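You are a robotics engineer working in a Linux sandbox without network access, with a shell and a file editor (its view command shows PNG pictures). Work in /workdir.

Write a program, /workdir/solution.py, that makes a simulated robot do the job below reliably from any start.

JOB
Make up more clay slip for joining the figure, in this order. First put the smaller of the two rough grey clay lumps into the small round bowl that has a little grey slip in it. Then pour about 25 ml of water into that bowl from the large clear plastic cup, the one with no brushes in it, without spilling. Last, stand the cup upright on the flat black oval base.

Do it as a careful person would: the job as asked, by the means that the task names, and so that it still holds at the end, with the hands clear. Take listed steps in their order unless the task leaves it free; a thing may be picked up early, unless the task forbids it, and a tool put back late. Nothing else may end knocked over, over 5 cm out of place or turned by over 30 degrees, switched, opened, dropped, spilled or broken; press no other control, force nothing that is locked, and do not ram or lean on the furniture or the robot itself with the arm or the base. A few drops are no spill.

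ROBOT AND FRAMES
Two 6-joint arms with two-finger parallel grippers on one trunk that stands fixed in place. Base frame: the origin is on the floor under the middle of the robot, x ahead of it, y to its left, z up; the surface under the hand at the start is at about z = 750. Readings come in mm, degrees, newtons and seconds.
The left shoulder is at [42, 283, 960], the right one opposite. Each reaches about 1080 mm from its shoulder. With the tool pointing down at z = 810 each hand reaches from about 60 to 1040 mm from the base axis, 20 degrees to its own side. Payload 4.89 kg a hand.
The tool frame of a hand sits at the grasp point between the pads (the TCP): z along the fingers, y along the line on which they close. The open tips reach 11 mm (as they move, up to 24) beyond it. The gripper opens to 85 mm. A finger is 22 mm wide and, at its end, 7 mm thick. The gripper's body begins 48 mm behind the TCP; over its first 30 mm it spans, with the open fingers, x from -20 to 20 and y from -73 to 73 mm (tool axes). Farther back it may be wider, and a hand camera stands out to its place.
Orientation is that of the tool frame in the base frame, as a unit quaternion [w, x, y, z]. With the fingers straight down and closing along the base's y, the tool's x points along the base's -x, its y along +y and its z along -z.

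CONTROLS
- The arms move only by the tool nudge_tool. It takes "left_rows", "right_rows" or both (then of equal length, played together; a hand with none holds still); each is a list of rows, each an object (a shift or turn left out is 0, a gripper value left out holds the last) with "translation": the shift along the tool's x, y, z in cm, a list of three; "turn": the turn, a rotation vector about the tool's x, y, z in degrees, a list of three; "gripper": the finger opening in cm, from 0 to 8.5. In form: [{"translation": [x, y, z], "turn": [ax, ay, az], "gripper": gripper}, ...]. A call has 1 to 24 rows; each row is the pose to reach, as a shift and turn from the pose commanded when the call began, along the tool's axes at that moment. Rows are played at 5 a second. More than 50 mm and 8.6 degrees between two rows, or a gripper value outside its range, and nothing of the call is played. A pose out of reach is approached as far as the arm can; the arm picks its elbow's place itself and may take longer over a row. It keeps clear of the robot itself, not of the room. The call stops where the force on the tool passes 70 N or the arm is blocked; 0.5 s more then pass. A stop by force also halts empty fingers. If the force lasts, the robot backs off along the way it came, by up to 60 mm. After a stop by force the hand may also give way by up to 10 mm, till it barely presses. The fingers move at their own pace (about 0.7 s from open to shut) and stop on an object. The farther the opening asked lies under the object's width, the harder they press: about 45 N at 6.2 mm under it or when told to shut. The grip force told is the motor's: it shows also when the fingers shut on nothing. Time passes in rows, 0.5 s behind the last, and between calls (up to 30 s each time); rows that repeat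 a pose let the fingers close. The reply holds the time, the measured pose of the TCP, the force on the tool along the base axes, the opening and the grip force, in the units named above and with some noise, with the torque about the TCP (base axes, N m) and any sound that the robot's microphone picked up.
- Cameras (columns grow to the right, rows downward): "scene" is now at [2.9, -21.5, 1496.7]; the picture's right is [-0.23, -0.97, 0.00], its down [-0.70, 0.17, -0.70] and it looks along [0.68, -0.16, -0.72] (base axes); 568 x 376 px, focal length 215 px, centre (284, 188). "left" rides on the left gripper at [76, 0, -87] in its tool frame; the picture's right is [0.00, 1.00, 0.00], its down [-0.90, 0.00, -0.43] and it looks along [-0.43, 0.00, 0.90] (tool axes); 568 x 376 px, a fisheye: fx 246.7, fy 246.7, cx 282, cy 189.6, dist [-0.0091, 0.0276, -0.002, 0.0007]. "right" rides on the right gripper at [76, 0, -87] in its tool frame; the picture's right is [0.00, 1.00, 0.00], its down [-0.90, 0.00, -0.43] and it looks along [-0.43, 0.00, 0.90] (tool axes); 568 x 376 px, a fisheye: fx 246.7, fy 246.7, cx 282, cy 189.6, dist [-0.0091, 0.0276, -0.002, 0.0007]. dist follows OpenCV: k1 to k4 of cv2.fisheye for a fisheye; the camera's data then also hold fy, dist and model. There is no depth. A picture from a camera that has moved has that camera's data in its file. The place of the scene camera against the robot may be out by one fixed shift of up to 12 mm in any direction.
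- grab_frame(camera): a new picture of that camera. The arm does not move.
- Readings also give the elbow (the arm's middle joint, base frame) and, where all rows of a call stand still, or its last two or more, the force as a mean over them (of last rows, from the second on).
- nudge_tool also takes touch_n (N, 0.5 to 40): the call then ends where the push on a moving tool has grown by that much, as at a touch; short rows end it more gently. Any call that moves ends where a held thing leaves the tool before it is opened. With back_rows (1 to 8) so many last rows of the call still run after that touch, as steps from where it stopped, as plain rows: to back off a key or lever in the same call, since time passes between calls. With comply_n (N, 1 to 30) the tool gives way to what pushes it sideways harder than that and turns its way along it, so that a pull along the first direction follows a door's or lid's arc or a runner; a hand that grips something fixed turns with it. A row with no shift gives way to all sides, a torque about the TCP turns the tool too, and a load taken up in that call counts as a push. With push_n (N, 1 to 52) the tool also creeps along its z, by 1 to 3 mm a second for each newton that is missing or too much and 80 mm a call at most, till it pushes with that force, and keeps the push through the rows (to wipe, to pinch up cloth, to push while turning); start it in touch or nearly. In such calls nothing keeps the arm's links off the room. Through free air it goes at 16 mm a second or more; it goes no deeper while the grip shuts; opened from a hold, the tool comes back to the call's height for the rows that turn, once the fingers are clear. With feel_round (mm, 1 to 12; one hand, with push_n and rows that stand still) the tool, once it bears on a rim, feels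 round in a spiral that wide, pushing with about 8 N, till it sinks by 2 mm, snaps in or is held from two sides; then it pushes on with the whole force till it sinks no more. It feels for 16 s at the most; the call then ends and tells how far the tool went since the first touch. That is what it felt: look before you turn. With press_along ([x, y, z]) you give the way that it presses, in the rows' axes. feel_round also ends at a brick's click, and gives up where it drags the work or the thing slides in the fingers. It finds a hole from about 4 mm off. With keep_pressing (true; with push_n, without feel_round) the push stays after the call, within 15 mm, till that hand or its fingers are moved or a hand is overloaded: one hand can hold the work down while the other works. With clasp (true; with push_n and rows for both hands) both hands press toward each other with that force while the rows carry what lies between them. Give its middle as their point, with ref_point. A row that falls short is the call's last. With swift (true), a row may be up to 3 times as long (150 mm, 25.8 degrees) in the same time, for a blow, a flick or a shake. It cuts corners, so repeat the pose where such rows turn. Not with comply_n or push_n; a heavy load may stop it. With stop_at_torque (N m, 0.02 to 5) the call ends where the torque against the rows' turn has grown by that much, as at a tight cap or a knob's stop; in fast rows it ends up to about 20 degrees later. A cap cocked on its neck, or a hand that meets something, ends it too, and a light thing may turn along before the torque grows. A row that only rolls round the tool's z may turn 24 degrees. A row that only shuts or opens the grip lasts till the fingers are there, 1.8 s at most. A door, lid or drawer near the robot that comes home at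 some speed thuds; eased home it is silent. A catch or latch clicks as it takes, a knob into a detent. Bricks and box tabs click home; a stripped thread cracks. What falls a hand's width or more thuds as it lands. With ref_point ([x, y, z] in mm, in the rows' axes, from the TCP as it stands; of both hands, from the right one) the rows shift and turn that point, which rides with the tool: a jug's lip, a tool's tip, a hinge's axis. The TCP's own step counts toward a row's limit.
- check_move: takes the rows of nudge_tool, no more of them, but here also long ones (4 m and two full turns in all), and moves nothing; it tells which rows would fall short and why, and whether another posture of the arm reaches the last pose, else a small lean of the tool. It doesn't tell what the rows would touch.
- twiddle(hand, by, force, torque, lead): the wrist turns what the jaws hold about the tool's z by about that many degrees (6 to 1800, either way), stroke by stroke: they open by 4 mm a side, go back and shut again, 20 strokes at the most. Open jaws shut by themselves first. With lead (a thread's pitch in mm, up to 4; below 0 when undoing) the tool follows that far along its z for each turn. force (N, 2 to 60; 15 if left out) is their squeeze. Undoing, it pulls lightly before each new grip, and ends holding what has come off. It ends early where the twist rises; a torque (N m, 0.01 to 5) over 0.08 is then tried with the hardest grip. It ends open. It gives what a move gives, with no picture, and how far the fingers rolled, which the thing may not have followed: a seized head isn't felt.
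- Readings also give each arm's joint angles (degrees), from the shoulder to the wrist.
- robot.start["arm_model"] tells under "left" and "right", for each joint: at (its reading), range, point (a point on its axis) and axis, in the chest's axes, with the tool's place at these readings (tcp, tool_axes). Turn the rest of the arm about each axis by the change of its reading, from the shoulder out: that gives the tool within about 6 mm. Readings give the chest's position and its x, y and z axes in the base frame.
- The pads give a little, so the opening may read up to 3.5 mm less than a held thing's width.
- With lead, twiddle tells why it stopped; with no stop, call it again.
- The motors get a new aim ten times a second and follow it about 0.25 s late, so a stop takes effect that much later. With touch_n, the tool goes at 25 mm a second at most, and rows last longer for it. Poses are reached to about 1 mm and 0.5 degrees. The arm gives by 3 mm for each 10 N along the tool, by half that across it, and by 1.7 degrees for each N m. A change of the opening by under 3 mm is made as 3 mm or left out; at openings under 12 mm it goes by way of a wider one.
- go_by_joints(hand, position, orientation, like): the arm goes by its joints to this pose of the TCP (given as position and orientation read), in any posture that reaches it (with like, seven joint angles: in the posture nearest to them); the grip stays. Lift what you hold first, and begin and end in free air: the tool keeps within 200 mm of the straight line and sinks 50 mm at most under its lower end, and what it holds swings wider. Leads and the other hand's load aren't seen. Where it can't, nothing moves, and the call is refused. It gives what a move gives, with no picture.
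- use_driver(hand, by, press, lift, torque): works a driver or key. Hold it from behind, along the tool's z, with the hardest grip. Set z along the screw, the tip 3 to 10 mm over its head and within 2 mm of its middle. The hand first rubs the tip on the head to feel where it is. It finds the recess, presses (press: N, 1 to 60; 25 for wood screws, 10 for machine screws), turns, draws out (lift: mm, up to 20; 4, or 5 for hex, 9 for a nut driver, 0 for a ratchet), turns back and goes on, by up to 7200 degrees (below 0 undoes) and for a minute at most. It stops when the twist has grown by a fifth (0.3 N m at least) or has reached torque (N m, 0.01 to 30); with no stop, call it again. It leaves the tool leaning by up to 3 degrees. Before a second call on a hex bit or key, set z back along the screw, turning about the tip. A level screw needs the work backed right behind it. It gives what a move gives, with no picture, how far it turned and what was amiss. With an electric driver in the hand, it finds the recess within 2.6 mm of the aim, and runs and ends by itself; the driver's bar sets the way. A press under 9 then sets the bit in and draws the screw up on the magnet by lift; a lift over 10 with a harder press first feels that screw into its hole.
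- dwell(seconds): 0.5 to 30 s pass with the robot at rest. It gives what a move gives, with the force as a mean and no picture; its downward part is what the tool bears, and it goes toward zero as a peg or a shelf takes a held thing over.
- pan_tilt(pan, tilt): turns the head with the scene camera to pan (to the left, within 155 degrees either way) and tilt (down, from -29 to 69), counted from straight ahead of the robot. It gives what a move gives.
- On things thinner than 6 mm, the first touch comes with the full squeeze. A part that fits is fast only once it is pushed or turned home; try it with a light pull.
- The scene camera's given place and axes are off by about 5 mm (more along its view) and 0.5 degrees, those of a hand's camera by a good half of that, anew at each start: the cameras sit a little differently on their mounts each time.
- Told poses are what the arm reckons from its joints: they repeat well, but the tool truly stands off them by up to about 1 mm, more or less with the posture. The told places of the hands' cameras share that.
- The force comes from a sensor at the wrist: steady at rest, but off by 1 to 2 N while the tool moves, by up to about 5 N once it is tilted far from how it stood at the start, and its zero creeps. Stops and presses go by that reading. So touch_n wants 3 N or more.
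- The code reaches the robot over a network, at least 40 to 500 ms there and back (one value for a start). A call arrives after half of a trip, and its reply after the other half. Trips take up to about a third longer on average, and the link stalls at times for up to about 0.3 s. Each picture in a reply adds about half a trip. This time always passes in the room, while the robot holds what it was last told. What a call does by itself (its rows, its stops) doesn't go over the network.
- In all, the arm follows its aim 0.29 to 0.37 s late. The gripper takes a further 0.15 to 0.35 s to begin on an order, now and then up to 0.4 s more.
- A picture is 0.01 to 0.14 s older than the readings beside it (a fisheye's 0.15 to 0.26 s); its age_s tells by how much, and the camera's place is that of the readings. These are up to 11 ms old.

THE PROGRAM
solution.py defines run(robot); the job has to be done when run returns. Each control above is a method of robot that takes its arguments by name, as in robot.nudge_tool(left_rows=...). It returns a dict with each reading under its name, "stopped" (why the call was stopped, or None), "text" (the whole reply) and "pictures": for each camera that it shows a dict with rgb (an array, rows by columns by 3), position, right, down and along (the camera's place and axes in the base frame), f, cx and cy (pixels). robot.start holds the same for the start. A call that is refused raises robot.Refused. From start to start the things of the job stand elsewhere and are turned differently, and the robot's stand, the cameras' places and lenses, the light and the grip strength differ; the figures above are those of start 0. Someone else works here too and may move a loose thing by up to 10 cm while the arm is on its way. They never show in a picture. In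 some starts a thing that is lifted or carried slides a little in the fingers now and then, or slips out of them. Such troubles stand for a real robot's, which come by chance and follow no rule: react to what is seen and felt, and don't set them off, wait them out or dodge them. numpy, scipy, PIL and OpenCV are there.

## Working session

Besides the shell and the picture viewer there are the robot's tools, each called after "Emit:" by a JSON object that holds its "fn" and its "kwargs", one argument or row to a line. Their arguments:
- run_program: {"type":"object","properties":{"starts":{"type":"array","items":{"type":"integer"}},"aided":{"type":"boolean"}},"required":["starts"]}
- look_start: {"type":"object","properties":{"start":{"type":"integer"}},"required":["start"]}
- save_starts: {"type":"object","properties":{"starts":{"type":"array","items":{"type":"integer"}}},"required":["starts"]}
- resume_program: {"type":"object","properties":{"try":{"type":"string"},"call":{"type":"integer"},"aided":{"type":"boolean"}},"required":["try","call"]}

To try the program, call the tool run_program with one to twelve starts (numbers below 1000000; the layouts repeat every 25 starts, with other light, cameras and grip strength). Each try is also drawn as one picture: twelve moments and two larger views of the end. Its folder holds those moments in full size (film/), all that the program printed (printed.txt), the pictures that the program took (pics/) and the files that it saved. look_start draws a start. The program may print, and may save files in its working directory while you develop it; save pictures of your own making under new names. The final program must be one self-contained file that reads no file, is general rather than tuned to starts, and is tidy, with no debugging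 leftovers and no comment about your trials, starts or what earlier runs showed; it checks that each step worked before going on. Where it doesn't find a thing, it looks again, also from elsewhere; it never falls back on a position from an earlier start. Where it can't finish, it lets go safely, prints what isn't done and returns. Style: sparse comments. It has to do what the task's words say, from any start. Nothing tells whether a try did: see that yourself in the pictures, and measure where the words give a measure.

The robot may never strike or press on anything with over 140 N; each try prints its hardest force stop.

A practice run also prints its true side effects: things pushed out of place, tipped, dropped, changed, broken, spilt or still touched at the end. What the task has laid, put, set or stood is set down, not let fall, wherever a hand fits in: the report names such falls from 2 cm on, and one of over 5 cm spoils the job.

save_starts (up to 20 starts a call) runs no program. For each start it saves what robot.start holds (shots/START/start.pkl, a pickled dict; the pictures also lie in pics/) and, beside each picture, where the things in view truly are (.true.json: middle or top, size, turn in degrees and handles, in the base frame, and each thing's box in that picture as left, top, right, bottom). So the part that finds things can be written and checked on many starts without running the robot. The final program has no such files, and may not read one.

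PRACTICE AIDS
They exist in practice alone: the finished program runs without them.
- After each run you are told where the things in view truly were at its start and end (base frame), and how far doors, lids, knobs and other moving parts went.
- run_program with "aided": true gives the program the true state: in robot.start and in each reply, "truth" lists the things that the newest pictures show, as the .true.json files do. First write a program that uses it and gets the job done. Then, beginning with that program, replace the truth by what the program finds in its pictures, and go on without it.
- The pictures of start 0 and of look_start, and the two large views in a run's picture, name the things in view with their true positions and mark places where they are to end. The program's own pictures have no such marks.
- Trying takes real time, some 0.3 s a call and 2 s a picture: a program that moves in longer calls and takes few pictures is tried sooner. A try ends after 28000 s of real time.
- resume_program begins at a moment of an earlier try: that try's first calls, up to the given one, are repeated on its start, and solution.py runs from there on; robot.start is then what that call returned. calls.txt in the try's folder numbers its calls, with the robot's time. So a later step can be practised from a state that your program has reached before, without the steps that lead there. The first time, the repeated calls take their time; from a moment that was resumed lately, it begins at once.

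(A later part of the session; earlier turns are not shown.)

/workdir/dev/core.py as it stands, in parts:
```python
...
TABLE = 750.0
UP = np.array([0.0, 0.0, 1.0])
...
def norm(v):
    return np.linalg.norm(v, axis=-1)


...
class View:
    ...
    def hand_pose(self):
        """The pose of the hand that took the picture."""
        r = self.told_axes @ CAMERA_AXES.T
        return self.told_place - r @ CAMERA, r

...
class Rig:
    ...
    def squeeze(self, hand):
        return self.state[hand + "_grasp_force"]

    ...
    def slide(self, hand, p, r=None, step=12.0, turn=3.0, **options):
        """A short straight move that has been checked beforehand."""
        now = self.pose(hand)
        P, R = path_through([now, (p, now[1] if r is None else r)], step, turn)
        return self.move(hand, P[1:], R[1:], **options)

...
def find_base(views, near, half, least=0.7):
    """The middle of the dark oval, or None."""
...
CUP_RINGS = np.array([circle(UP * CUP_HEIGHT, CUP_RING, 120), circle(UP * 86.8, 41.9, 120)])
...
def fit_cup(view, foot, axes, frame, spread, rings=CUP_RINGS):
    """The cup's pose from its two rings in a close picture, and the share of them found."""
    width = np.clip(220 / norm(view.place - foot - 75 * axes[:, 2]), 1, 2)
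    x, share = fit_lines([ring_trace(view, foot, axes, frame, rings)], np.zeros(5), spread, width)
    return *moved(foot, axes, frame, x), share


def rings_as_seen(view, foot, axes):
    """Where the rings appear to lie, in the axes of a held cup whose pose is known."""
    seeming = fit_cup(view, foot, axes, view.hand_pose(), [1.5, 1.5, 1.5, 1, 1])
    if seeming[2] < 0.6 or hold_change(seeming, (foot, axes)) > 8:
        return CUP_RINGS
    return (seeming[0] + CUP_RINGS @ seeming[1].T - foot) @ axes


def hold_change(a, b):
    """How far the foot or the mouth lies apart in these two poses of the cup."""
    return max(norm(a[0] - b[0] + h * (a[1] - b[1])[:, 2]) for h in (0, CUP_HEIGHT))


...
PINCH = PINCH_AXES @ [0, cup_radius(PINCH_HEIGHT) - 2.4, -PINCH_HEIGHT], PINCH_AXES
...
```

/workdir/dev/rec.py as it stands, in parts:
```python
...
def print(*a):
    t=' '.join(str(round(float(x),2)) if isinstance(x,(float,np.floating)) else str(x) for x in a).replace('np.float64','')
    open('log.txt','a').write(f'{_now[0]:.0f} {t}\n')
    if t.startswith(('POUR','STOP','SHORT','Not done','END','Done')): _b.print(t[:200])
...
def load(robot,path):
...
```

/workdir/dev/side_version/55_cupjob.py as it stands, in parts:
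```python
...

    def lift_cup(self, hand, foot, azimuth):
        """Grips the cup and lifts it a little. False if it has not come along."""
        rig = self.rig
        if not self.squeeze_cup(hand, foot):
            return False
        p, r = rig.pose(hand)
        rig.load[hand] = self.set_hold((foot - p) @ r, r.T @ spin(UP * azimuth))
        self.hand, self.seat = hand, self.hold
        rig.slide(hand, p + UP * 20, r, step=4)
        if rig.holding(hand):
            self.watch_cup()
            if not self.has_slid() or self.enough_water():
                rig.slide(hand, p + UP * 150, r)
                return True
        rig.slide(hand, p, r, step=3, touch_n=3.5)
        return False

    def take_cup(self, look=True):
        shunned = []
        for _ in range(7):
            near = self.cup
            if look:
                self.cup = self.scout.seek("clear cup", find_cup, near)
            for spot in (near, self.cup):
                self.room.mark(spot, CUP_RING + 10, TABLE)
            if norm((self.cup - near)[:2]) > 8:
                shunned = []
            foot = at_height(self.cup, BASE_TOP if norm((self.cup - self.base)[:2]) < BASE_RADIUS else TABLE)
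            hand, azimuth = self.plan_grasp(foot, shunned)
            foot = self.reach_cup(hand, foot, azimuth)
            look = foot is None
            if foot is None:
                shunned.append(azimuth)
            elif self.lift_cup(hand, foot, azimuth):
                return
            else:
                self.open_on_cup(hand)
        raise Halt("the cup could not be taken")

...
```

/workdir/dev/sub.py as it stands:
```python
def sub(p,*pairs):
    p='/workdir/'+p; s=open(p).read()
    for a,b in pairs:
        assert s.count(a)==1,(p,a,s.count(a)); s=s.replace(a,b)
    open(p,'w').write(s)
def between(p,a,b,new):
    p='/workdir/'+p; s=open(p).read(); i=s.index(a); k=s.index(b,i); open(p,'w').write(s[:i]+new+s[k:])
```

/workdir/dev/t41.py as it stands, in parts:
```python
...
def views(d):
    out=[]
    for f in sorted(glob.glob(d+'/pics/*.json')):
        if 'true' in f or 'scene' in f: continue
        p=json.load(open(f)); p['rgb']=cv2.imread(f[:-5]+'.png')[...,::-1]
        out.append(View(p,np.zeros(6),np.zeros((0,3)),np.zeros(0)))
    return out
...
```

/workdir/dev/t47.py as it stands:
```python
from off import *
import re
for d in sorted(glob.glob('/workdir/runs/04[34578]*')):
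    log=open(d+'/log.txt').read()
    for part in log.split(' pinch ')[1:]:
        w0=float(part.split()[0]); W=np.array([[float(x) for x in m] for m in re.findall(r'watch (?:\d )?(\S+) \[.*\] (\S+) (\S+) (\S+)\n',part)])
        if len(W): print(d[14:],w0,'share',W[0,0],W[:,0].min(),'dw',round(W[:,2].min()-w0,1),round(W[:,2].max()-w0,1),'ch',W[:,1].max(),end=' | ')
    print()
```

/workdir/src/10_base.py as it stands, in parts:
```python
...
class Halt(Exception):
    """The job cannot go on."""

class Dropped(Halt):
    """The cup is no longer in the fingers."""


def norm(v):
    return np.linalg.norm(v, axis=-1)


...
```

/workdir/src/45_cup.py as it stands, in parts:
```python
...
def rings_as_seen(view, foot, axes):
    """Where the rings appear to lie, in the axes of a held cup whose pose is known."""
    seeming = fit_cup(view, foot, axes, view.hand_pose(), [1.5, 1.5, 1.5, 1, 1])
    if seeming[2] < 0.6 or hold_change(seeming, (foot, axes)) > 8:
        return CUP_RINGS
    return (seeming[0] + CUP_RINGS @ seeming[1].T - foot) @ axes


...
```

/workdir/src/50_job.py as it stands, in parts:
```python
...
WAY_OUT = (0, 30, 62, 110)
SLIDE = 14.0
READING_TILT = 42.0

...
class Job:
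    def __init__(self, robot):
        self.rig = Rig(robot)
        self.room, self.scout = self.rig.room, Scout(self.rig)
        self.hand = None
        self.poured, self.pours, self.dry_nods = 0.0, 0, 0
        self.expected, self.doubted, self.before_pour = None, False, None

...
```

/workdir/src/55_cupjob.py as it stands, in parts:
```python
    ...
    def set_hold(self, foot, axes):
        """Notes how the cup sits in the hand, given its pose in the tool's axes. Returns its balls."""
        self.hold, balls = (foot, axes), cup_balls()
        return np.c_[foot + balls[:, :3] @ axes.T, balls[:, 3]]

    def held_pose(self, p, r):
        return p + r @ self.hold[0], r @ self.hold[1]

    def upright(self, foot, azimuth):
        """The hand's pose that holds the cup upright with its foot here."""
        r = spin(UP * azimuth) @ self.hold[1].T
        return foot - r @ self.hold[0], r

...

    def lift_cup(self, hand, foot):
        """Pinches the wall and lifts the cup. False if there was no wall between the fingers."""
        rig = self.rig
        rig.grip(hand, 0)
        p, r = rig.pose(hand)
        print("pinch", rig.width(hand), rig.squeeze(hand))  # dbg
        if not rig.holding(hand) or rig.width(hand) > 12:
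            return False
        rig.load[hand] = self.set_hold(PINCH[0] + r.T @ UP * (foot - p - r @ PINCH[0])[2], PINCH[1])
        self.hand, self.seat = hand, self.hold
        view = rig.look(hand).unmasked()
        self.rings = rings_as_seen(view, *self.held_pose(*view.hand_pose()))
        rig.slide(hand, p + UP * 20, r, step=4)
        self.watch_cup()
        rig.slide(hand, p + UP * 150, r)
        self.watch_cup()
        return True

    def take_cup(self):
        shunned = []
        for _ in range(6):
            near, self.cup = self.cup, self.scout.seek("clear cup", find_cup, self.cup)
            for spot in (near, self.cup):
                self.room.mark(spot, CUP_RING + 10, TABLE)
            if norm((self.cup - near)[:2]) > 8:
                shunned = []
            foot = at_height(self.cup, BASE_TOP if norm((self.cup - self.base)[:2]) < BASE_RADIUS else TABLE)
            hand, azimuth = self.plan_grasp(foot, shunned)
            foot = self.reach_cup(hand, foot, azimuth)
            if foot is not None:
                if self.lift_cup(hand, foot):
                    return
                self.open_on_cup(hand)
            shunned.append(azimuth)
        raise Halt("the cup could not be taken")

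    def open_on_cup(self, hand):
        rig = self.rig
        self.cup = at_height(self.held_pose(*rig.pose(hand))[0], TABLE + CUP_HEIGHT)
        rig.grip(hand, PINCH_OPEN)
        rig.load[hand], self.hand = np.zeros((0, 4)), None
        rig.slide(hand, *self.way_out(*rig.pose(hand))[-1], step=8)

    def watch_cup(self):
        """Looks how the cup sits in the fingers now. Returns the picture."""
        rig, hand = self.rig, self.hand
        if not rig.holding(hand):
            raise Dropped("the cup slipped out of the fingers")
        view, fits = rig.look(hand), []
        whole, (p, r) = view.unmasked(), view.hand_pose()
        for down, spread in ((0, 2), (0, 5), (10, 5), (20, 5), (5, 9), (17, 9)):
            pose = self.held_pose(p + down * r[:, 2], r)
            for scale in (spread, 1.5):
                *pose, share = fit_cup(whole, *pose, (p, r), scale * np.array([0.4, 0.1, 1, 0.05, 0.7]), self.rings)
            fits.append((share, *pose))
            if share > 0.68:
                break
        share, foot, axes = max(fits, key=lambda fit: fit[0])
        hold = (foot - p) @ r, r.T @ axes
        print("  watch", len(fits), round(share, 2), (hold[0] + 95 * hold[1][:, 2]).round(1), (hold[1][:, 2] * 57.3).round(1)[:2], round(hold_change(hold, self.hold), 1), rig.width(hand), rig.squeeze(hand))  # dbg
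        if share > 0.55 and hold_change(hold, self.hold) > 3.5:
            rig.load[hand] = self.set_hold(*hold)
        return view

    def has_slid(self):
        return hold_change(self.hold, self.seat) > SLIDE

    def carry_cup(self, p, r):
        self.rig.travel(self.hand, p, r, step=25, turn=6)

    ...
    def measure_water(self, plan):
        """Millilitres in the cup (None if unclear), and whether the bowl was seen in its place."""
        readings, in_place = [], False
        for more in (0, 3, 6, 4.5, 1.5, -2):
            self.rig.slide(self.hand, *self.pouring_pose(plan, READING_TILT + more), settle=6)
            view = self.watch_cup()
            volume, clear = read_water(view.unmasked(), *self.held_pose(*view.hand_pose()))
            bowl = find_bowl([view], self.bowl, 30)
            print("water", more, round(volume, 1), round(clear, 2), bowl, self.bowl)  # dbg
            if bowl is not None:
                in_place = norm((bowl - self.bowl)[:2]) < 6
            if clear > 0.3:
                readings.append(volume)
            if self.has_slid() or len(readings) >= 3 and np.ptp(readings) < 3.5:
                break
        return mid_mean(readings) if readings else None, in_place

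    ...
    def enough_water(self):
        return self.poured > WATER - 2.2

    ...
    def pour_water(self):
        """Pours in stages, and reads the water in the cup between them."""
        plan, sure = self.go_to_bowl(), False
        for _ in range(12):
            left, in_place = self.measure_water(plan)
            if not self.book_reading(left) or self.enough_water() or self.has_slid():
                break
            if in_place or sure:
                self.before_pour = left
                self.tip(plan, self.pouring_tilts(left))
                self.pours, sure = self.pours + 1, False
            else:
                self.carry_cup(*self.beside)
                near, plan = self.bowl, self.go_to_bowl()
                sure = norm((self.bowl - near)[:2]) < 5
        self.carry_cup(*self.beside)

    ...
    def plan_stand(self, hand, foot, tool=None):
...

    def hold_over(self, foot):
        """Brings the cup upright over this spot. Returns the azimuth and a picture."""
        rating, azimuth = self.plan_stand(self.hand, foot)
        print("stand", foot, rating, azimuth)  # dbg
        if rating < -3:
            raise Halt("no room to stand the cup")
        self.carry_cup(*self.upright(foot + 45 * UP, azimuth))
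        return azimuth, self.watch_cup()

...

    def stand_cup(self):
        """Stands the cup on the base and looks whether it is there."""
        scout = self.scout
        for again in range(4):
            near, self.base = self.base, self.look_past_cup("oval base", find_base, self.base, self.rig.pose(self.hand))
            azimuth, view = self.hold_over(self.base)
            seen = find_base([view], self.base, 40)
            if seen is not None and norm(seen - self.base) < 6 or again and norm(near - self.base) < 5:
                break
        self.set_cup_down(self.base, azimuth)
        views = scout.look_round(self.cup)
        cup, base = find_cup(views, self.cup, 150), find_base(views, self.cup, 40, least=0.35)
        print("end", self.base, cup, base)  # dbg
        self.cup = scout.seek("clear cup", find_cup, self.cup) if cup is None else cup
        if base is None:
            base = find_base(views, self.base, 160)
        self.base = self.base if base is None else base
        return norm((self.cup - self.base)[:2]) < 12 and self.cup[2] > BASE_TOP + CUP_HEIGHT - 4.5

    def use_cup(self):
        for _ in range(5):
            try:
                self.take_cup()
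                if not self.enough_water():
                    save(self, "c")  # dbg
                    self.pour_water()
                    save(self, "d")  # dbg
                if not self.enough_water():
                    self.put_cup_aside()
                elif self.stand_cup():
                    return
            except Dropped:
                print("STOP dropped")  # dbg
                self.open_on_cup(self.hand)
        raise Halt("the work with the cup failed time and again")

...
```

View /workdir/view/a.png

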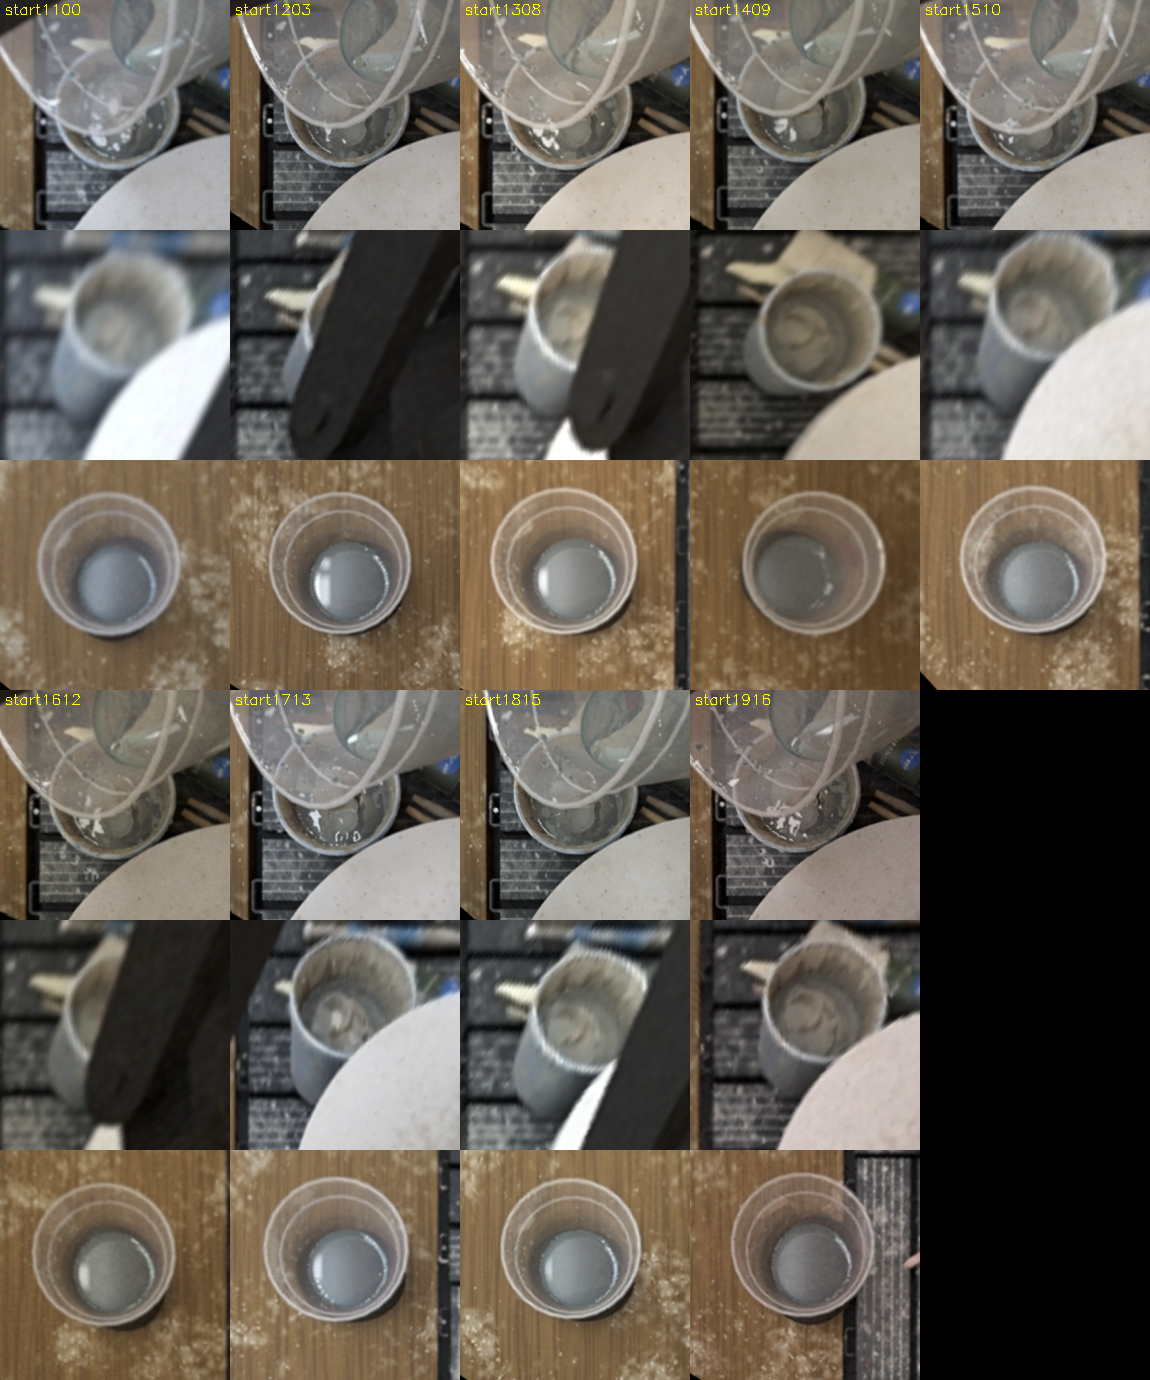

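```bash
cd /workdir/dev; python3 t47.py; cat off.py; sed -n 80,179p ../src/10_base.py
```

```text
043_start10 6.1 share 0.74 0.7 dw 0.0 0.0 ch 1.8 | 
043_start12 6.5 share 0.73 0.68 dw -1.7 0.0 ch 4.3 | 
043_start27 6.5 share 0.73 0.73 dw 0.0 0.0 ch 4.9 | 
043_start31 6.5 share 0.76 0.73 dw -1.2 0.0 ch 3.9 | 
043_start8 6.4 share 0.76 0.68 dw -1.6 0.0 ch 3.6 | 
043_start9 5.4 share 0.76 0.72 dw 0.0 0.0 ch 1.1 | 
044_start13 6.0 share 0.71 0.68 dw 0.0 0.0 ch 1.1 | 
044_start15 6.5 share 0.78 0.71 dw 0.0 0.0 ch 1.1 | 
044_start16 6.4 share 0.68 0.68 dw -0.4 0.0 ch 6.1 | 
044_start17 6.0 share 0.72 0.69 dw 0.0 0.0 ch 1.8 | 
044_start18 6.1 share 0.78 0.73 dw 0.0 0.0 ch 2.2 | 
044_start19 6.5 share 0.76 0.7 dw -1.7 0.0 ch 4.1 | 
044_start21 6.4 share 0.77 0.68 dw 0.0 0.0 ch 1.7 | 
044_start22 5.9 share 0.78 0.69 dw 0.0 0.0 ch 1.3 | 
044_start23 5.6 share 0.77 0.71 dw 0.0 0.0 ch 0.4 | 
044_start24 5.9 share 0.74 0.65 dw 0.0 0.0 ch 1.1 | 

045_start1 5.2 share 0.78 0.69 dw 0.0 0.5 ch 0.9 | 

045_start23 5.6 share 0.57 0.57 dw -1.2 -0.8 ch 31.0 | 045_start23 6.0 share 0.8 0.64 dw 0.0 0.0 ch 0.9 | 

045_start4 6.0 share 0.76 0.7 dw -0.5 0.0 ch 2.0 | 045_start4 5.3 share 0.75 0.7 dw 0.0 0.0 ch 1.9 | 
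047_start50 6.1 share 0.72 0.72 dw 0.0 0.0 ch 1.8 | 047_start50 6.1 share 0.78 0.69 dw 0.0 0.0 ch 2.6 | 

047_start53 6.0 share 0.75 0.68 dw -0.8 0.0 ch 5.5 | 
047_start64 5.6 share 0.78 0.7 dw -0.4 0.0 ch 7.7 | 

047_start73 5.6 share 0.69 0.68 dw -0.8 -0.8 ch 24.1 | 047_start73 5.6 share 0.72 0.67 dw 0.0 0.0 ch 2.8 | 
048_start52 5.3 share 0.65 0.65 dw 0.0 0.0 ch 1.8 | 
048_start56 5.5 share 0.64 0.64 dw -0.3 0.0 ch 1.3 | 048_start56 6.3 share 0.8 0.8 dw 0.0 0.0 ch 1.1 | 
048_start70 6.0 share 0.79 0.72 dw 0.0 0.0 ch 2.2 | 
import sys; sys.path.insert(0,'/workdir/dev')
from core import *; import pickle,glob,time,os
from mont import mont
np.set_printoptions(precision=2,suppress=True,linewidth=170)
class Fake: pass
def job(run):
    f=Fake(); f.start=pickle.load(open(f'/workdir/runs/{run}/start.pkl','rb')); return Job(f)
def recs(run,pat='*'):
    return [dict(pickle.load(open(p,'rb')),name=os.path.basename(p)[:-4]) for p in sorted(glob.glob(f'/workdir/runs/{run}/v[0-9]*.pkl')) if __import__('fnmatch').fnmatch(os.path.basename(p)[:-4],pat)]
def view(j,r):
    j.rig.state=r["state"]; return j.rig.view(r['camera'],r['pic'])
def surveyed(run,n=16):
    j=job(run); j.truth={}
    j.plate=find_turntable([v[0] for v in j.views.values()])
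    for r in recs(run,'*add_view*')[:n]:
        v=view(j,r); h=r['camera']
        j.pairs[h]+=[match_features(o,v) for o in j.views[h] if 50<norm(o.place-v.place)<270]
        j.views[h].append(v)
        for t in r['truth'] or []: j.truth.setdefault(t['name'],np.array(t['centre']))
    return j
def hmap(j):
    H=j.room.heights
    im=cv2.applyColorMap(np.clip((H-TABLE)*1.5,0,255).astype(np.uint8),cv2.COLORMAP_TURBO)
    return im[::-1,::-1]
def rebuilt(run):
    j=job(run); sc=j.scout
    R=recs(run,'*snap*'); n=sum('survey' in r['name'] for r in R)+3
    for r in R:
        v=view(j,r); sc.pairs+=[match_features(o,v) for o in sc.views if o.mount is v.mount and 50<norm(o.place-v.place)<270]; sc.views.append(v)
    sc.plate=find_turntable(sc.views); sc.outward=unit(at_height(sc.plate,0)); sc.take_in(sc.views[5:n]); sc.take_in(sc.views[-4:])
    j.bowl=find_bowl(sc.views[:n],sc.plate,500); j.cup=find_cup(sc.views,sc.plate,500); j.base=find_base(sc.views,sc.plate,650)
    j.room.mark(j.bowl,BOWL_RING+12,TABLE); j.room.mark(j.bowl,BOWL_RING+3,BOWL_TOP); j.room.mark(j.cup,CUP_RING+10,TABLE)
    return j
def why(j,hand,poses,tool):
    P,R=map(np.array,zip(*poses)); arm=j.rig.arms[hand]; Q=arm.solve(P,R); c,r=arm.balls(Q,tool)
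    g=j.room.clearance(c)-r; g[:,:7]=999; i,k=np.unravel_index(g.argmin(),g.shape)
    return f'room {g.min():.0f} pose{i} ball{k-39} at {c[i,k].round()} own {arm.own_gap(c,r).min():.0f} slack {arm.slack(Q).min():.0f}'
def ck(path):
    g={}; exec(open('/workdir/dev/core.py').read()+open('/workdir/dev/rec.py').read(),g); g['print']=print
    return g['load'](None,'/workdir/runs/'+path+'.pkl')

# ---------------------------------------------------------------- pictures

def sample(image, uv):
    uv = uv.astype(np.float32)
    flat = uv.reshape(-1, uv.shape[-2], 2)
    out = cv2.remap(image, flat[..., 0], flat[..., 1], cv2.INTER_LINEAR)
    return out.reshape(uv.shape[:-1] + image.shape[2:])


def blur(image, sigma):
    return cv2.GaussianBlur(image, (0, 0), sigma)


class View:
    """A picture with its camera. mount is the camera's own correction, shared by its pictures."""

    def __init__(self, picture, mount, centres, radii):
        self.rgb = np.asarray(picture["rgb"], np.uint8)
        self.told_place = np.array(picture["position"], float)
        self.told_axes = np.column_stack([picture[k] for k in ("right", "down", "along")])
        self.focal = np.array([picture["f"], picture.get("fy", picture["f"])], float)
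        self.centre = np.array([picture["cx"], picture["cy"]], float)
        self.dist = picture["dist"] if picture.get("model") == "fisheye" else None
        self.mount = mount
        self.free = self.uncovered(centres, radii)

    def pose(self, mount=None):
        mount = self.mount if mount is None else mount
        return self.told_place + self.told_axes @ mount[:3], self.told_axes @ spin(mount[3:])

    def hand_pose(self):
        """The pose of the hand that took the picture."""
        r = self.told_axes @ CAMERA_AXES.T
        return self.told_place - r @ CAMERA, r

    @property
    def place(self):
        return self.pose()[0]

    @property
    def light(self):
        return np.log(self.rgb.mean(2, np.float32) + 12)

    @property
    def blue(self):
        log = np.log(self.rgb.astype(np.float32) + 12)
        return (log[..., 1] + log[..., 2]) / 2 - log[..., 0]

    def bend(self, angle):
        return angle * np.polyval([*self.dist[::-1], 1.0], angle * angle)

    def project(self, points):
        place, axes = self.pose()
        d = (points - place) @ axes
        if self.dist is None:
            scale = 1 / np.maximum(d[..., 2], 1e-3)
        else:
            r = np.hypot(d[..., 0], d[..., 1]) + 1e-9
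            scale = self.bend(np.arctan2(r, d[..., 2])) / r
        return np.clip(self.centre + self.focal * d[..., :2] * scale[..., None], -9999, 9999)

    def rays(self, uv):
        """Unit rays in the camera's own axes."""
        xy = (uv - self.centre) / self.focal
        r = norm(xy) + 1e-9
        grid = np.linspace(0, 1.7, 400)
        angle = np.arctan(r) if self.dist is None else np.interp(r, self.bend(grid), grid)
        return np.concatenate([xy * (np.sin(angle) / r)[..., None], np.cos(angle)[..., None]], -1)

    def uncovered(self, centres, radii):
        """1 where the picture shows neither the robot nor the lens's dark corners."""
        h, w = self.rgb.shape[:2]
        rays = self.rays(np.stack(np.meshgrid(np.arange(1.5, w, 4), np.arange(1.5, h, 4)), -1))
        d = (centres - self.told_place) @ self.told_axes
        outside = norm(d) > radii + 8
        d, radii = d[outside], radii[outside]
        hidden = (rays @ d.T > np.sqrt(norm(d) ** 2 - radii ** 2)).any(-1)
        if self.dist is not None:
            hidden |= rays[..., 2] < np.cos(np.radians(62))
        return cv2.resize((~hidden).astype(np.float32), (w, h), interpolation=cv2.INTER_NEAREST)

    def unmasked(self):
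        """The same picture, for what lies in front of the fingers."""
        view = copy.copy(self)
        view.free = self.uncovered(np.zeros((0, 3)), np.zeros(0))
        return view

    def lay(self, image, points):
        """The image's values at these points of the room, and whether they are in sight."""
        uv = self.project(points)
        return sample(image, uv), sample(self.free, uv) > 0.99


def level_grid(centre, z, half, cell):
    steps = np.arange(-half, half + cell / 2, cell)
    x, y = np.meshgrid(centre[0] + steps, centre[1] + steps)
    return np.stack([x, y, np.full_like(x, z)], -1)
```

```bash
cd /workdir/dev; nproc; grep -n "def fit_lines" -A42 ../src/40_find.py; cat > t48.py <<'EOF'
exec(open('t41.py').read().split("rows=[]")[0])
from multiprocessing import Pool
def held(d):
    V=views(d); calls=[l.split() for l in open(d+'/calls.txt')]; times=[float(l[1]) for l in calls if 'grab_frame' in l[-1]]; V=V[-len(times):]
    # first picture of the pinch: same pose as the one before, hand leaning 7.8 deg, low
    for i in range(1,len(V)):
        a,b=V[i-1].hand_pose(),V[i].hand_pose()
        if norm(a[0]-b[0])<3 and -0.995<b[1][2,2]<-0.98 and b[0][2]<845: break
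    return V[i:],times[i:]
def one(d):
    V,T=held(d); p,r=V[0].hand_pose()
    hold=PINCH[0]+r.T@UP*(TABLE-(p+r@PINCH[0])[2]),PINCH[1]
    rings=rings_as_seen(V[0],p+r@hold[0],r@hold[1]); out=[]
    for v,t in list(zip(V,T))[:-4]:
        p,r=v.hand_pose(); row=[]
        for down,spread in ((0,2),(0,5),(10,5),(20,5),(30,5),(40,5),(48,5)):
            pose=p+down*r[:,2]+r@hold[0],r@hold[1]
            for s in (spread,1.5): *pose,share=fit_cup(v,*pose,(p,r),s*np.array([0.4,0.1,1,0.05,0.7]),rings)
            h=(pose[0]-p)@r,r.T@pose[1]
            row.append((share,hold_change(h,hold),(h[0]+95*h[1][:,2])[2]-(hold[0]+95*hold[1][:,2])[2],h[1][0,2]*57.3))
        out.append((t,rings is not CUP_RINGS,np.array(row)))
        if '2011' in d and t>142: break
    return d,out
if __name__=='__main__':
    D=sorted(glob.glob('/workdir/runs/049*')+glob.glob('/workdir/runs/050*'))
    R=Pool(4).map(one,D); pickle.dump(R,open('t48.pkl','wb'))
    for d,out in R:
        A=np.array([o[2] for o in out]); near=A[...,1]<8; s=A[...,0]
        a=np.where(near,s,0).max(1); b=np.where(A[...,1]>14,s,0).max(1)
        print(d[14:],out[0][1],len(out),'near min',np.sort(a)[:3].round(2),'far max',b.max().round(2),'min gap',(a-b).min().round(2))
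        if '2011' in d:
            for o in out: print(o[0]); print(o[2].T.round(2))
EOF
OMP_NUM_THREADS=1 python3 t48.py
```

```text
2
124:def fit_lines(traces, x, spread, width=1.0):
125-    """Fits x so that in each (view, image, curves) the curves(x) lie on bright lines.
126-
127-    Returns x and the share of line found."""
128-    x, rng = np.array(x, float), np.random.default_rng(0)
129-    for scale in (1.0, 0.25):
130-        steps, slopes, responses, seen = np.diag(spread) * scale, [], [], []
131-        for view, image, curves in traces:
132-            uv, normal, response, visible = line_response(view, image, curves(x), int(30 * width), width)
133-            slopes.append(np.stack([((view.project(curves(x + 0.1 * d)) - uv) * normal).sum(-1).ravel() * 20
134-                                    for d in steps], 1))
135-            responses.append(response)
136-            seen.append(visible)
137-        slopes, responses, seen = np.vstack(slopes), np.vstack(responses), np.concatenate(seen)
138-        rows, middle = np.arange(len(slopes)), responses.shape[1] // 2
139-        contrast = responses - ndimage.gaussian_filter1d(responses, 8 * width)
140-        mean, cover = np.zeros(len(x)), np.eye(len(x))
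141-        for soft in np.geomspace(3.5 * scale * width, 0.5, 9):
142-            tries = rng.multivariate_normal(mean, cover, 90 * len(x))
143-            at = np.clip(middle + tries @ slopes.T, 0, 2 * middle - 1)
144-            table, low = ndimage.gaussian_filter1d(contrast, soft), at.astype(int)
145-            score = (table[rows, low] * (low + 1 - at) + table[rows, low + 1] * (at - low)).sum(1)
146-            best = tries[np.argsort(0.3 * (tries ** 2).sum(1) - score)[:7 * len(x)]]
147-            mean, cover = best[:3].mean(0), 1.3 * np.atleast_2d(np.cov(best.T)) + 0.05 * cover
148-        x = x + mean @ steps
149-    at = np.clip(np.round(middle + slopes @ mean), 0, 2 * middle).astype(int)
150-    return x, (contrast[rows, at] > 0.15).sum() / max(seen.sum(), 0.4 * len(seen))
151-
152-
153-def nearest_views(views, points, count=4):
154-    showing = [v for v in views if v.lay(v.free, points)[1].mean() > 0.45]
155-    return sorted(showing, key=lambda v: norm(v.place - points.mean(0)))[:count]
156-
157-
158-def find_ring(views, near, half, z, radius, shade):
159-    """The middle of the level ring of this size and height that shows best, or None."""
160-    best, most = None, 0.7
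161-    for spot in ring_spots(views, near, half, z, radius, shade):
162-        close = nearest_views(views, circle(spot, radius, 24))
163-        if close:
164-            traces = [(view, shade(view), lambda x: circle(x[:3], x[3], 72)) for view in close]
165-            x, share = fit_lines(traces, [*spot, radius], [3, 3, 4 if len(close) > 1 else 0.1, 2])
166-            share -= 0.08 * max(abs(x[3] - radius) - 1, 0) + 0.03 * max(abs(x[2] - z) - 3, 0)
049_start1004 True 15 near min [0.7  0.73 0.76] far max 0.59 min gap 0.19
049_start111 True 15 near min [0.65 0.68 0.78] far max 0.59 min gap 0.17
049_start214 True 18 near min [0.69 0.75 0.77] far max 0.59 min gap 0.16
049_start302 True 15 near min [0.65 0.77 0.8 ] far max 0.62 min gap 0.12
049_start406 True 12 near min [0.67 0.76 0.76] far max 0.62 min gap 0.16
049_start523 True 15 near min [0.78 0.8  0.82] far max 0.63 min gap 0.21
049_start605 True 18 near min [0.72 0.72 0.73] far max 0.6 min gap 0.19
049_start707 True 21 near min [0.7  0.73 0.75] far max 0.58 min gap 0.15
049_start820 True 15 near min [0.72 0.76 0.78] far max 0.62 min gap 0.21
049_start901 True 17 near min [0.7  0.76 0.76] far max 0.62 min gap 0.19
050_start1100 True 30 near min [0.7  0.74 0.75] far max 0.61 min gap 0.15
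050_start1203 True 18 near min [0.66 0.73 0.74] far max 0.6 min gap 0.15
050_start1308 True 12 near min [0.68 0.72 0.75] far max 0.6 min gap 0.15
050_start1409 True 18 near min [0.73 0.76 0.77] far max 0.6 min gap 0.23
050_start1510 True 18 near min [0.69 0.74 0.75] far max 0.62 min gap 0.13
050_start1612 True 24 near min [0.68 0.74 0.75] far max 0.62 min gap 0.16
050_start1713 True 15 near min [0.7  0.78 0.8 ] far max 0.62 min gap 0.17
050_start1815 False 15 near min [0. 0. 0.] far max 0.51 min gap -0.51
050_start1916 True 18 near min [0.69 0.74 0.75] far max 0.67 min gap 0.13
050_start2011 True 4 near min [0.48 0.5  0.68] far max 0.62 min gap -0.14
132.3
[[ 0.67  0.68  0.68  0.43  0.39  0.39  0.39]
 [ 0.07  0.16  0.39 17.47 33.88 34.82 57.29]
 [-0.05 -0.11 -0.31 17.39 33.8  34.76 56.86]
 [-0.    0.01  0.14 -0.31  0.64  0.23 -1.1 ]]
134.3
[[ 0.68  0.67  0.68  0.49  0.48  0.37  0.38]
 [ 0.32  0.36  0.4  29.83 30.15 45.75 48.76]
 [ 0.27  0.21  0.31 28.92 29.18 43.14 44.98]
 [-0.11 -0.09 -0.02  0.37  0.43  5.16  7.06]]
137.9
[[ 0.45  0.48  0.43  0.45  0.62  0.61  0.52]
 [ 5.13  4.91 18.13 18.07 43.66 43.91 36.22]
 [-4.68 -2.86 17.15 17.13 42.38 42.62 36.01]
 [-0.21 -2.52  3.72  3.82  9.86  9.74 -0.88]]
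142.8
[[ 0.45  0.5   0.41  0.5   0.48  0.51  0.52]
 [ 4.76  4.75 20.4  25.97 39.   56.88 57.03]
 [ 0.69  1.33 17.93 24.98 38.53 51.32 51.88]
 [-1.68 -2.73  7.54 -3.12  2.62 13.23 12.38]]
```

```bash
cd /workdir/dev; cat > t49.py <<'EOF'
exec(open('t48.py').read().split("if __name__")[0])
d='/workdir/runs/050_start1815'
V=views(d); calls=[l.split() for l in open(d+'/calls.txt')]; times=[float(l[1]) for l in calls if 'grab_frame' in l[-1]]; V=V[-len(times):]
for v,t in list(zip(V,times))[22:36]:
    p,r=v.hand_pose(); print(t,p.round(),r[2,2].round(3))
EOF
python3 t49.py; grep -n "def clearance" -B2 -A22 ../src/20_room.py; grep -n "def find_bare_wood" -A22 ../src/40_find.py
```

```text
113.7 [ 852. -172. 1013.] -1.0
122.7 [ 847. -198.  944.] -0.991
125.7 [ 845. -193.  897.] -0.991
129.4 [ 842. -184.  835.] -0.99
131.7 [ 842. -184.  835.] -0.991
133.8 [ 842. -184.  855.] -0.991
137.2 [ 842. -184.  985.] -0.991
147.3 [541. 230. 966.] -0.99
153.6 [688. 298. 911.] -0.827
156.4 [687. 297. 908.] -0.795
159.3 [684. 296. 903.] -0.763
178.0 [688. 298. 911.] -0.825
180.5 [687. 297. 908.] -0.8
183.2 [684. 296. 903.] -0.763
171-        return self.CELL * np.sqrt(squares)
172-
173:    def clearance(self, points):
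174-        gap = points[..., 2] - TABLE
175-        for normal, offset in self.walls:
176-            gap = np.minimum(gap, points @ normal - offset - 12)
177-        if self.heights is not None:
178-            if self.field is None:
179-                self.field = self.distances()
180-            index = np.moveaxis((points - self.corner) / self.CELL, -1, 0)
181-            gap = np.minimum(gap, ndimage.map_coordinates(self.field, index, order=1, cval=999.0))
182-        return gap
183-
184-
66:def find_bare_wood(views, clouds, near):
67-    """Spots with nothing but the brown table top round them."""
68-    cell = 6.0
69-    grid = level_grid(near, TABLE, 540, cell)
70-    level = sum(top_view([cloud[np.abs(cloud[:, 2] - TABLE) < 3]], grid, cell)[0] > 0 for cloud in clouds)
71-    white = [np.median(v.blue[v.light >= np.percentile(v.light[v.free > 0], 92)]) for v in views]
72-    tones, seen = zip(*[v.lay(v.blue - w, grid) for v, w in zip(views, white)])
73-    brown = np.ma.median(np.ma.array(tones, mask=~np.array(seen)), 0).filled(0) < -0.12
74-    patch = disc(55 / cell, 10)
75-    share = cv2.filter2D((brown & (level >= 1)).astype(np.float32), -1, patch / patch.sum())
76-    return grid[::5, ::5][share[::5, ::5] > 0.9]
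77-
78-
79-def ridges(image, sigma, faint):
80-    """Bright lines as complex numbers: strength from 0 to 1, and twice the angle of their normal."""
81-    image = blur(image, sigma)
82-    xx, yy, xy = (cv2.Sobel(image, -1, *order) * sigma ** 2 / 4 for order in ((2, 0), (0, 2), (1, 1)))
83-    skew = (yy - xx) / 2 - 1j * xy
84-    strength = np.maximum(np.abs(skew) - (xx + yy) / 2, 0) * (xx + yy < 0)
85-    return skew / (np.abs(skew) + 1e-9) * strength / (strength + faint)
86-
87-
88-def ring_spots(views, near, half, z, radius, shade, cell=2.0):
```

```bash
cd /workdir/dev; cat > t49.py <<'EOF'
exec(open('t48.py').read().split("if __name__")[0])
R=pickle.load(open('t48.pkl','rb'))
for d,out in R:
    if '1815' in d:
        for o in out[:5]: print(o[0]); print(o[2].T.round(2))
for d,out in R:
    V,T=held(d); v=V[0]; p,r=v.hand_pose(); hold=PINCH[0]+r.T@UP*(TABLE-(p+r@PINCH[0])[2]),PINCH[1]; pose=p+r@hold[0],r@hold[1]
    s=fit_cup(v,*pose,(p,r),[1.5,1.5,1.5,1,1]); print(d[14:],round(s[2],2),round(hold_change(s,pose),1),((s[0]-pose[0])@r).round(1),((s[0]+109*s[1][:,2]-pose[0]-109*pose[1][:,2])@r).round(1))
EOF
python3 t49.py
```

```text
131.7
[[ 0.54  0.78  0.76  0.47  0.44  0.45  0.46]
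 [ 3.52  8.52  8.43 23.3  31.06 47.28 57.06]
 [-2.46  7.41  7.33 21.7  26.99 47.15 56.29]
 [ 2.23  0.3   0.31 -4.17 -9.07  1.22 -4.02]]
133.8
[[ 0.55  0.77  0.76  0.76  0.44  0.44  0.51]
 [ 4.17  8.42  8.65  8.95 31.55 56.5  55.46]
 [-0.84  7.44  7.48  7.6  27.76 55.54 54.2 ]
 [ 2.46  0.13  0.3   0.49 -9.33 -4.4  -4.99]]
137.2
[[ 0.71  0.7   0.71  0.45  0.42  0.42  0.47]
 [ 6.5   6.72  6.9  21.18 39.68 37.58 52.72]
 [ 6.03  6.23  6.38 20.9  39.48 37.49 50.87]
 [-1.15 -1.36 -1.36  3.16  4.52  2.22 -3.85]]
147.3
[[ 0.77  0.78  0.77  0.76  0.47  0.42  0.36]
 [ 7.76  8.15  8.23  8.61 31.05 41.48 45.57]
 [ 6.81  6.98  6.98  7.29 21.92 40.97 41.89]
 [ 0.09  0.28  0.31  0.27 -8.97 -3.65 -6.12]]
153.6
[[ 0.49  0.79  0.79  0.78  0.45  0.42  0.48]
 [ 5.05  8.44  8.54  8.83 36.69 33.98 40.67]
 [-3.28  7.08  7.1   7.27 36.69 33.8  40.11]
 [ 3.33  0.49  0.61  0.65  0.46 -0.15 -3.47]]
049_start1004 0.77 3.6 [-1.3 -1.7  0.7] [-2.1 -2.9  0.6]
049_start111 0.65 4.5 [ 2.2 -1.6  2.3] [ 2.6 -3.   2.1]
049_start214 0.81 3.8 [-1.8 -1.3  3. ] [-1.9 -1.4  3. ]
049_start302 0.81 5.3 [ 0.3 -4.7 -2.5] [-0.  -4.6 -2.5]
049_start406 0.8 4.8 [-2.9 -1.4  3.6] [-2.9 -0.4  3.7]
049_start523 0.8 3.4 [ 1.7  0.5 -2.4] [ 2.4 -0.  -2.5]
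049_start605 0.75 2.1 [-0.4  0.3 -1.8] [ 1.2  0.3 -1.7]
049_start707 0.75 2.6 [-2.   0.4  1.6] [-1.7 -0.6  1.4]
049_start820 0.8 3.0 [-2.  -1.  -1.9] [-1.7 -1.5 -1.9]
049_start901 0.82 5.7 [ 1.   0.9 -4.5] [ 3.5  0.6 -4.5]
050_start1100 0.73 5.0 [0.3 1.7 4.5] [1.7 1.4 4.5]
050_start1203 0.77 4.7 [-1.2 -1.2  4.4] [-0.2 -0.4  4.6]
050_start1308 0.78 3.5 [ 1.1 -0.9 -2. ] [ 2.  -2.  -2.1]
050_start1409 0.79 4.2 [-3.  -1.5  0.4] [-3.6 -2.2  0.3]
050_start1510 0.82 3.5 [ 0.2 -0.6 -2.1] [ 2.3 -1.4 -2.2]
050_start1612 0.8 3.6 [ 0.4 -1.1  3.4] [ 0.6 -1.   3.4]
050_start1713 0.8 3.5 [-2.9 -1.   1.2] [-3.1 -1.2  1.2]
050_start1815 0.77 8.1 [-4.  -0.5  7.1] [-3.4  0.1  7.1]
050_start1916 0.82 3.9 [-3.6  0.1  1.5] [-3.6 -0.4  1.4]
050_start2011 0.66 4.4 [-0.8 -3.7  1.1] [ 1.3 -4.1  1.1]
```

```bash
cd /workdir; cp -r src dev/src_v2; cat > /tmp/ed.py <<'EOF'
from sub import *
sub('src/10_base.py',('''class Dropped(Halt):
    """The cup is no longer in the fingers."""
''','''class Dropped(Halt):
    """The cup is no longer in the fingers."""


class Slid(Halt):
    """The cup no longer sits well in the fingers."""
'''))
sub('src/45_cup.py',("hold_change(seeming, (foot, axes)) > 8:","hold_change(seeming, (foot, axes)) > 10:"))
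sub('src/50_job.py',("SLIDE = 14.0\n","SLIDE, RIM_HANG = 14.0, 46.0\n"),
("        self.hand = None\n        self.poured","        self.hand = self.below = None\n        self.poured"))
sub('src/55_cupjob.py',
('''    def lift_cup(self, hand, foot):''','''    def lift_cup(self, hand, foot, azimuth):'''),
('''        self.hand, self.seat = hand, self.hold
''','''        self.hand, self.seat, self.below = hand, self.hold, (foot, azimuth)
'''),
("if self.lift_cup(hand, foot):","if self.lift_cup(hand, foot, azimuth):"),
("((0, 2), (0, 5), (10, 5), (20, 5), (5, 9), (17, 9))","((0, 2), (0, 5), (10, 5), (20, 5), (30, 5), (40, 5), (5, 9), (17, 9))"),
('''        if share > 0.55 and hold_change(hold, self.hold) > 3.5:
            rig.load[hand] = self.set_hold(*hold)
        return view

    def has_slid(self):
        return hold_change(self.hold, self.seat) > SLIDE

    def carry_cup(self, p, r):
''','''        if share < 0.56 or hold_change(hold, self.seat) > SLIDE:
            raise Slid("the cup slid in the fingers")
        if hold_change(hold, self.hold) > 3.5:
            rig.load[hand] = self.set_hold(*hold)
        return view

    def carry_cup(self, p, r):
        self.below = None
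'''),
("if self.has_slid() or len(readings) >= 3","if len(readings) >= 3"),
(" or self.enough_water() or self.has_slid():"," or self.enough_water():"),
)
s=open('src/55_cupjob.py').read()
a=s.index("    def hold_over(self, foot):"); b=s.index("    def stand_cup(self):")
s=s[:a]+'''    def hold_over(self, foot, hang=0.0):
        """Brings the cup upright over this spot. It may hang lower than known by so much."""
        rig, hand = self.rig, self.hand
        rating, azimuth = self.plan_stand(hand, foot)
        print("stand", foot, rating, azimuth)  # dbg
        if rating < -3:
            raise Halt("no room to stand the cup")
        if hang:
            rig.slide(hand, rig.pose(hand)[0] + hang * UP)
            rig.load[hand] = np.vstack([rig.load[hand], rig.load[hand] + [0, 0, hang, 0]])
        self.carry_cup(*self.upright(foot + (45 + hang) * UP, azimuth))
        self.below = foot, azimuth

    def set_cup_down(self, hang=0.0):
        rig, hand, (foot, azimuth) = self.rig, self.hand, self.below
        rig.slide(hand, *self.upright(foot + (14 + hang) * UP, azimuth), step=6)
        rig.slide(hand, *self.upright(foot - 10 * UP, azimuth), step=1.5, touch_n=3.5)
        print("down", bool(rig.state["stopped"]), self.held_pose(*rig.pose(hand))[0] - foot, rig.state[hand + "_contact_force"], rig.squeeze(hand))  # dbg
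        self.open_on_cup(hand)

    def put_cup_aside(self):
        """Stands the cup right below or on the nearest bare wood, even if it hangs only by its rim."""
        self.rig.load[self.hand] = self.set_hold(*self.seat)
        if self.below is None:
            here = self.rig.pose(self.hand)[0]
            spots = sorted((spot for spot in self.scout.bare if norm(spot - self.base) > 190),
                           key=lambda spot: norm(spot - here))
            if not spots:
                raise Halt("no bare spot to put the cup down")
            self.hold_over(max(spots[:24:2], key=lambda spot: min(self.plan_stand(self.hand, spot)[0], 15)), RIM_HANG)
        self.set_cup_down(RIM_HANG)

'''+s[b:]
open('src/55_cupjob.py','w').write(s)
sub('src/55_cupjob.py',
('''            azimuth, view = self.hold_over(self.base)
            seen = find_base([view], self.base, 40)
''','''            self.hold_over(self.base)
            seen = find_base([self.watch_cup()], self.base, 40)
'''),
("self.set_cup_down(self.base, azimuth)","self.set_cup_down()"),
("        for _ in range(5):\n            try:","        for _ in range(7):\n            try:"),
('''            except Dropped:
''','''            except Slid:
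                print("STOP slid")  # dbg
                self.put_cup_aside()
            except Dropped:
'''))
EOF
PYTHONPATH=dev python3 /tmp/ed.py && diff dev/src_v2/55_cupjob.py src/55_cupjob.py | head -150
```

```text
66c66
<     def lift_cup(self, hand, foot):
---
>     def lift_cup(self, hand, foot, azimuth):
75c75
<         self.hand, self.seat = hand, self.hold
---
>         self.hand, self.seat, self.below = hand, self.hold, (foot, azimuth)
96c96
<                 if self.lift_cup(hand, foot):
---
>                 if self.lift_cup(hand, foot, azimuth):
116c116
<         for down, spread in ((0, 2), (0, 5), (10, 5), (20, 5), (5, 9), (17, 9)):
---
>         for down, spread in ((0, 2), (0, 5), (10, 5), (20, 5), (30, 5), (40, 5), (5, 9), (17, 9)):
126c126,128
<         if share > 0.55 and hold_change(hold, self.hold) > 3.5:
---
>         if share < 0.56 or hold_change(hold, self.seat) > SLIDE:
>             raise Slid("the cup slid in the fingers")
>         if hold_change(hold, self.hold) > 3.5:
130,132d131
<     def has_slid(self):
<         return hold_change(self.hold, self.seat) > SLIDE
< 
133a133
>         self.below = None
206c206
<             if self.has_slid() or len(readings) >= 3 and np.ptp(readings) < 3.5:
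---
>             if len(readings) >= 3 and np.ptp(readings) < 3.5:
256c256
<             if not self.book_reading(left) or self.enough_water() or self.has_slid():
---
>             if not self.book_reading(left) or self.enough_water():
279,281c279,282
<     def hold_over(self, foot):
<         """Brings the cup upright over this spot. Returns the azimuth and a picture."""
<         rating, azimuth = self.plan_stand(self.hand, foot)
---
>     def hold_over(self, foot, hang=0.0):
>         """Brings the cup upright over this spot. It may hang lower than known by so much."""
>         rig, hand = self.rig, self.hand
>         rating, azimuth = self.plan_stand(hand, foot)
285,290c286,294
<         self.carry_cup(*self.upright(foot + 45 * UP, azimuth))
<         return azimuth, self.watch_cup()
< 
<     def set_cup_down(self, foot, azimuth):
<         rig, hand = self.rig, self.hand
<         rig.slide(hand, *self.upright(foot + 14 * UP, azimuth), step=6)
---
>         if hang:
>             rig.slide(hand, rig.pose(hand)[0] + hang * UP)
>             rig.load[hand] = np.vstack([rig.load[hand], rig.load[hand] + [0, 0, hang, 0]])
>         self.carry_cup(*self.upright(foot + (45 + hang) * UP, azimuth))
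>         self.below = foot, azimuth
> 
>     def set_cup_down(self, hang=0.0):
>         rig, hand, (foot, azimuth) = self.rig, self.hand, self.below
>         rig.slide(hand, *self.upright(foot + (14 + hang) * UP, azimuth), step=6)
296,303c300,309
<         """Stands the cup on the nearest bare wood where the hand has room."""
<         here = self.rig.pose(self.hand)[0]
<         spots = sorted((spot for spot in self.scout.bare if norm(spot - self.base) > 190),
<                        key=lambda spot: norm(spot - here))
<         if not spots:
<             raise Halt("no bare spot to put the cup down")
<         spot = max(spots[:24:2], key=lambda spot: min(self.plan_stand(self.hand, spot)[0], 15))
<         self.set_cup_down(spot, self.hold_over(spot)[0])
---
>         """Stands the cup right below or on the nearest bare wood, even if it hangs only by its rim."""
>         self.rig.load[self.hand] = self.set_hold(*self.seat)
>         if self.below is None:
>             here = self.rig.pose(self.hand)[0]
>             spots = sorted((spot for spot in self.scout.bare if norm(spot - self.base) > 190),
>                            key=lambda spot: norm(spot - here))
>             if not spots:
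>                 raise Halt("no bare spot to put the cup down")
>             self.hold_over(max(spots[:24:2], key=lambda spot: min(self.plan_stand(self.hand, spot)[0], 15)), RIM_HANG)
>         self.set_cup_down(RIM_HANG)
310,311c316,317
<             azimuth, view = self.hold_over(self.base)
<             seen = find_base([view], self.base, 40)
---
>             self.hold_over(self.base)
>             seen = find_base([self.watch_cup()], self.base, 40)
314c320
<         self.set_cup_down(self.base, azimuth)
---
>         self.set_cup_down()
325c331
<         for _ in range(5):
---
>         for _ in range(7):
335a342,344
>             except Slid:
>                 print("STOP slid")  # dbg
>                 self.put_cup_aside()
```

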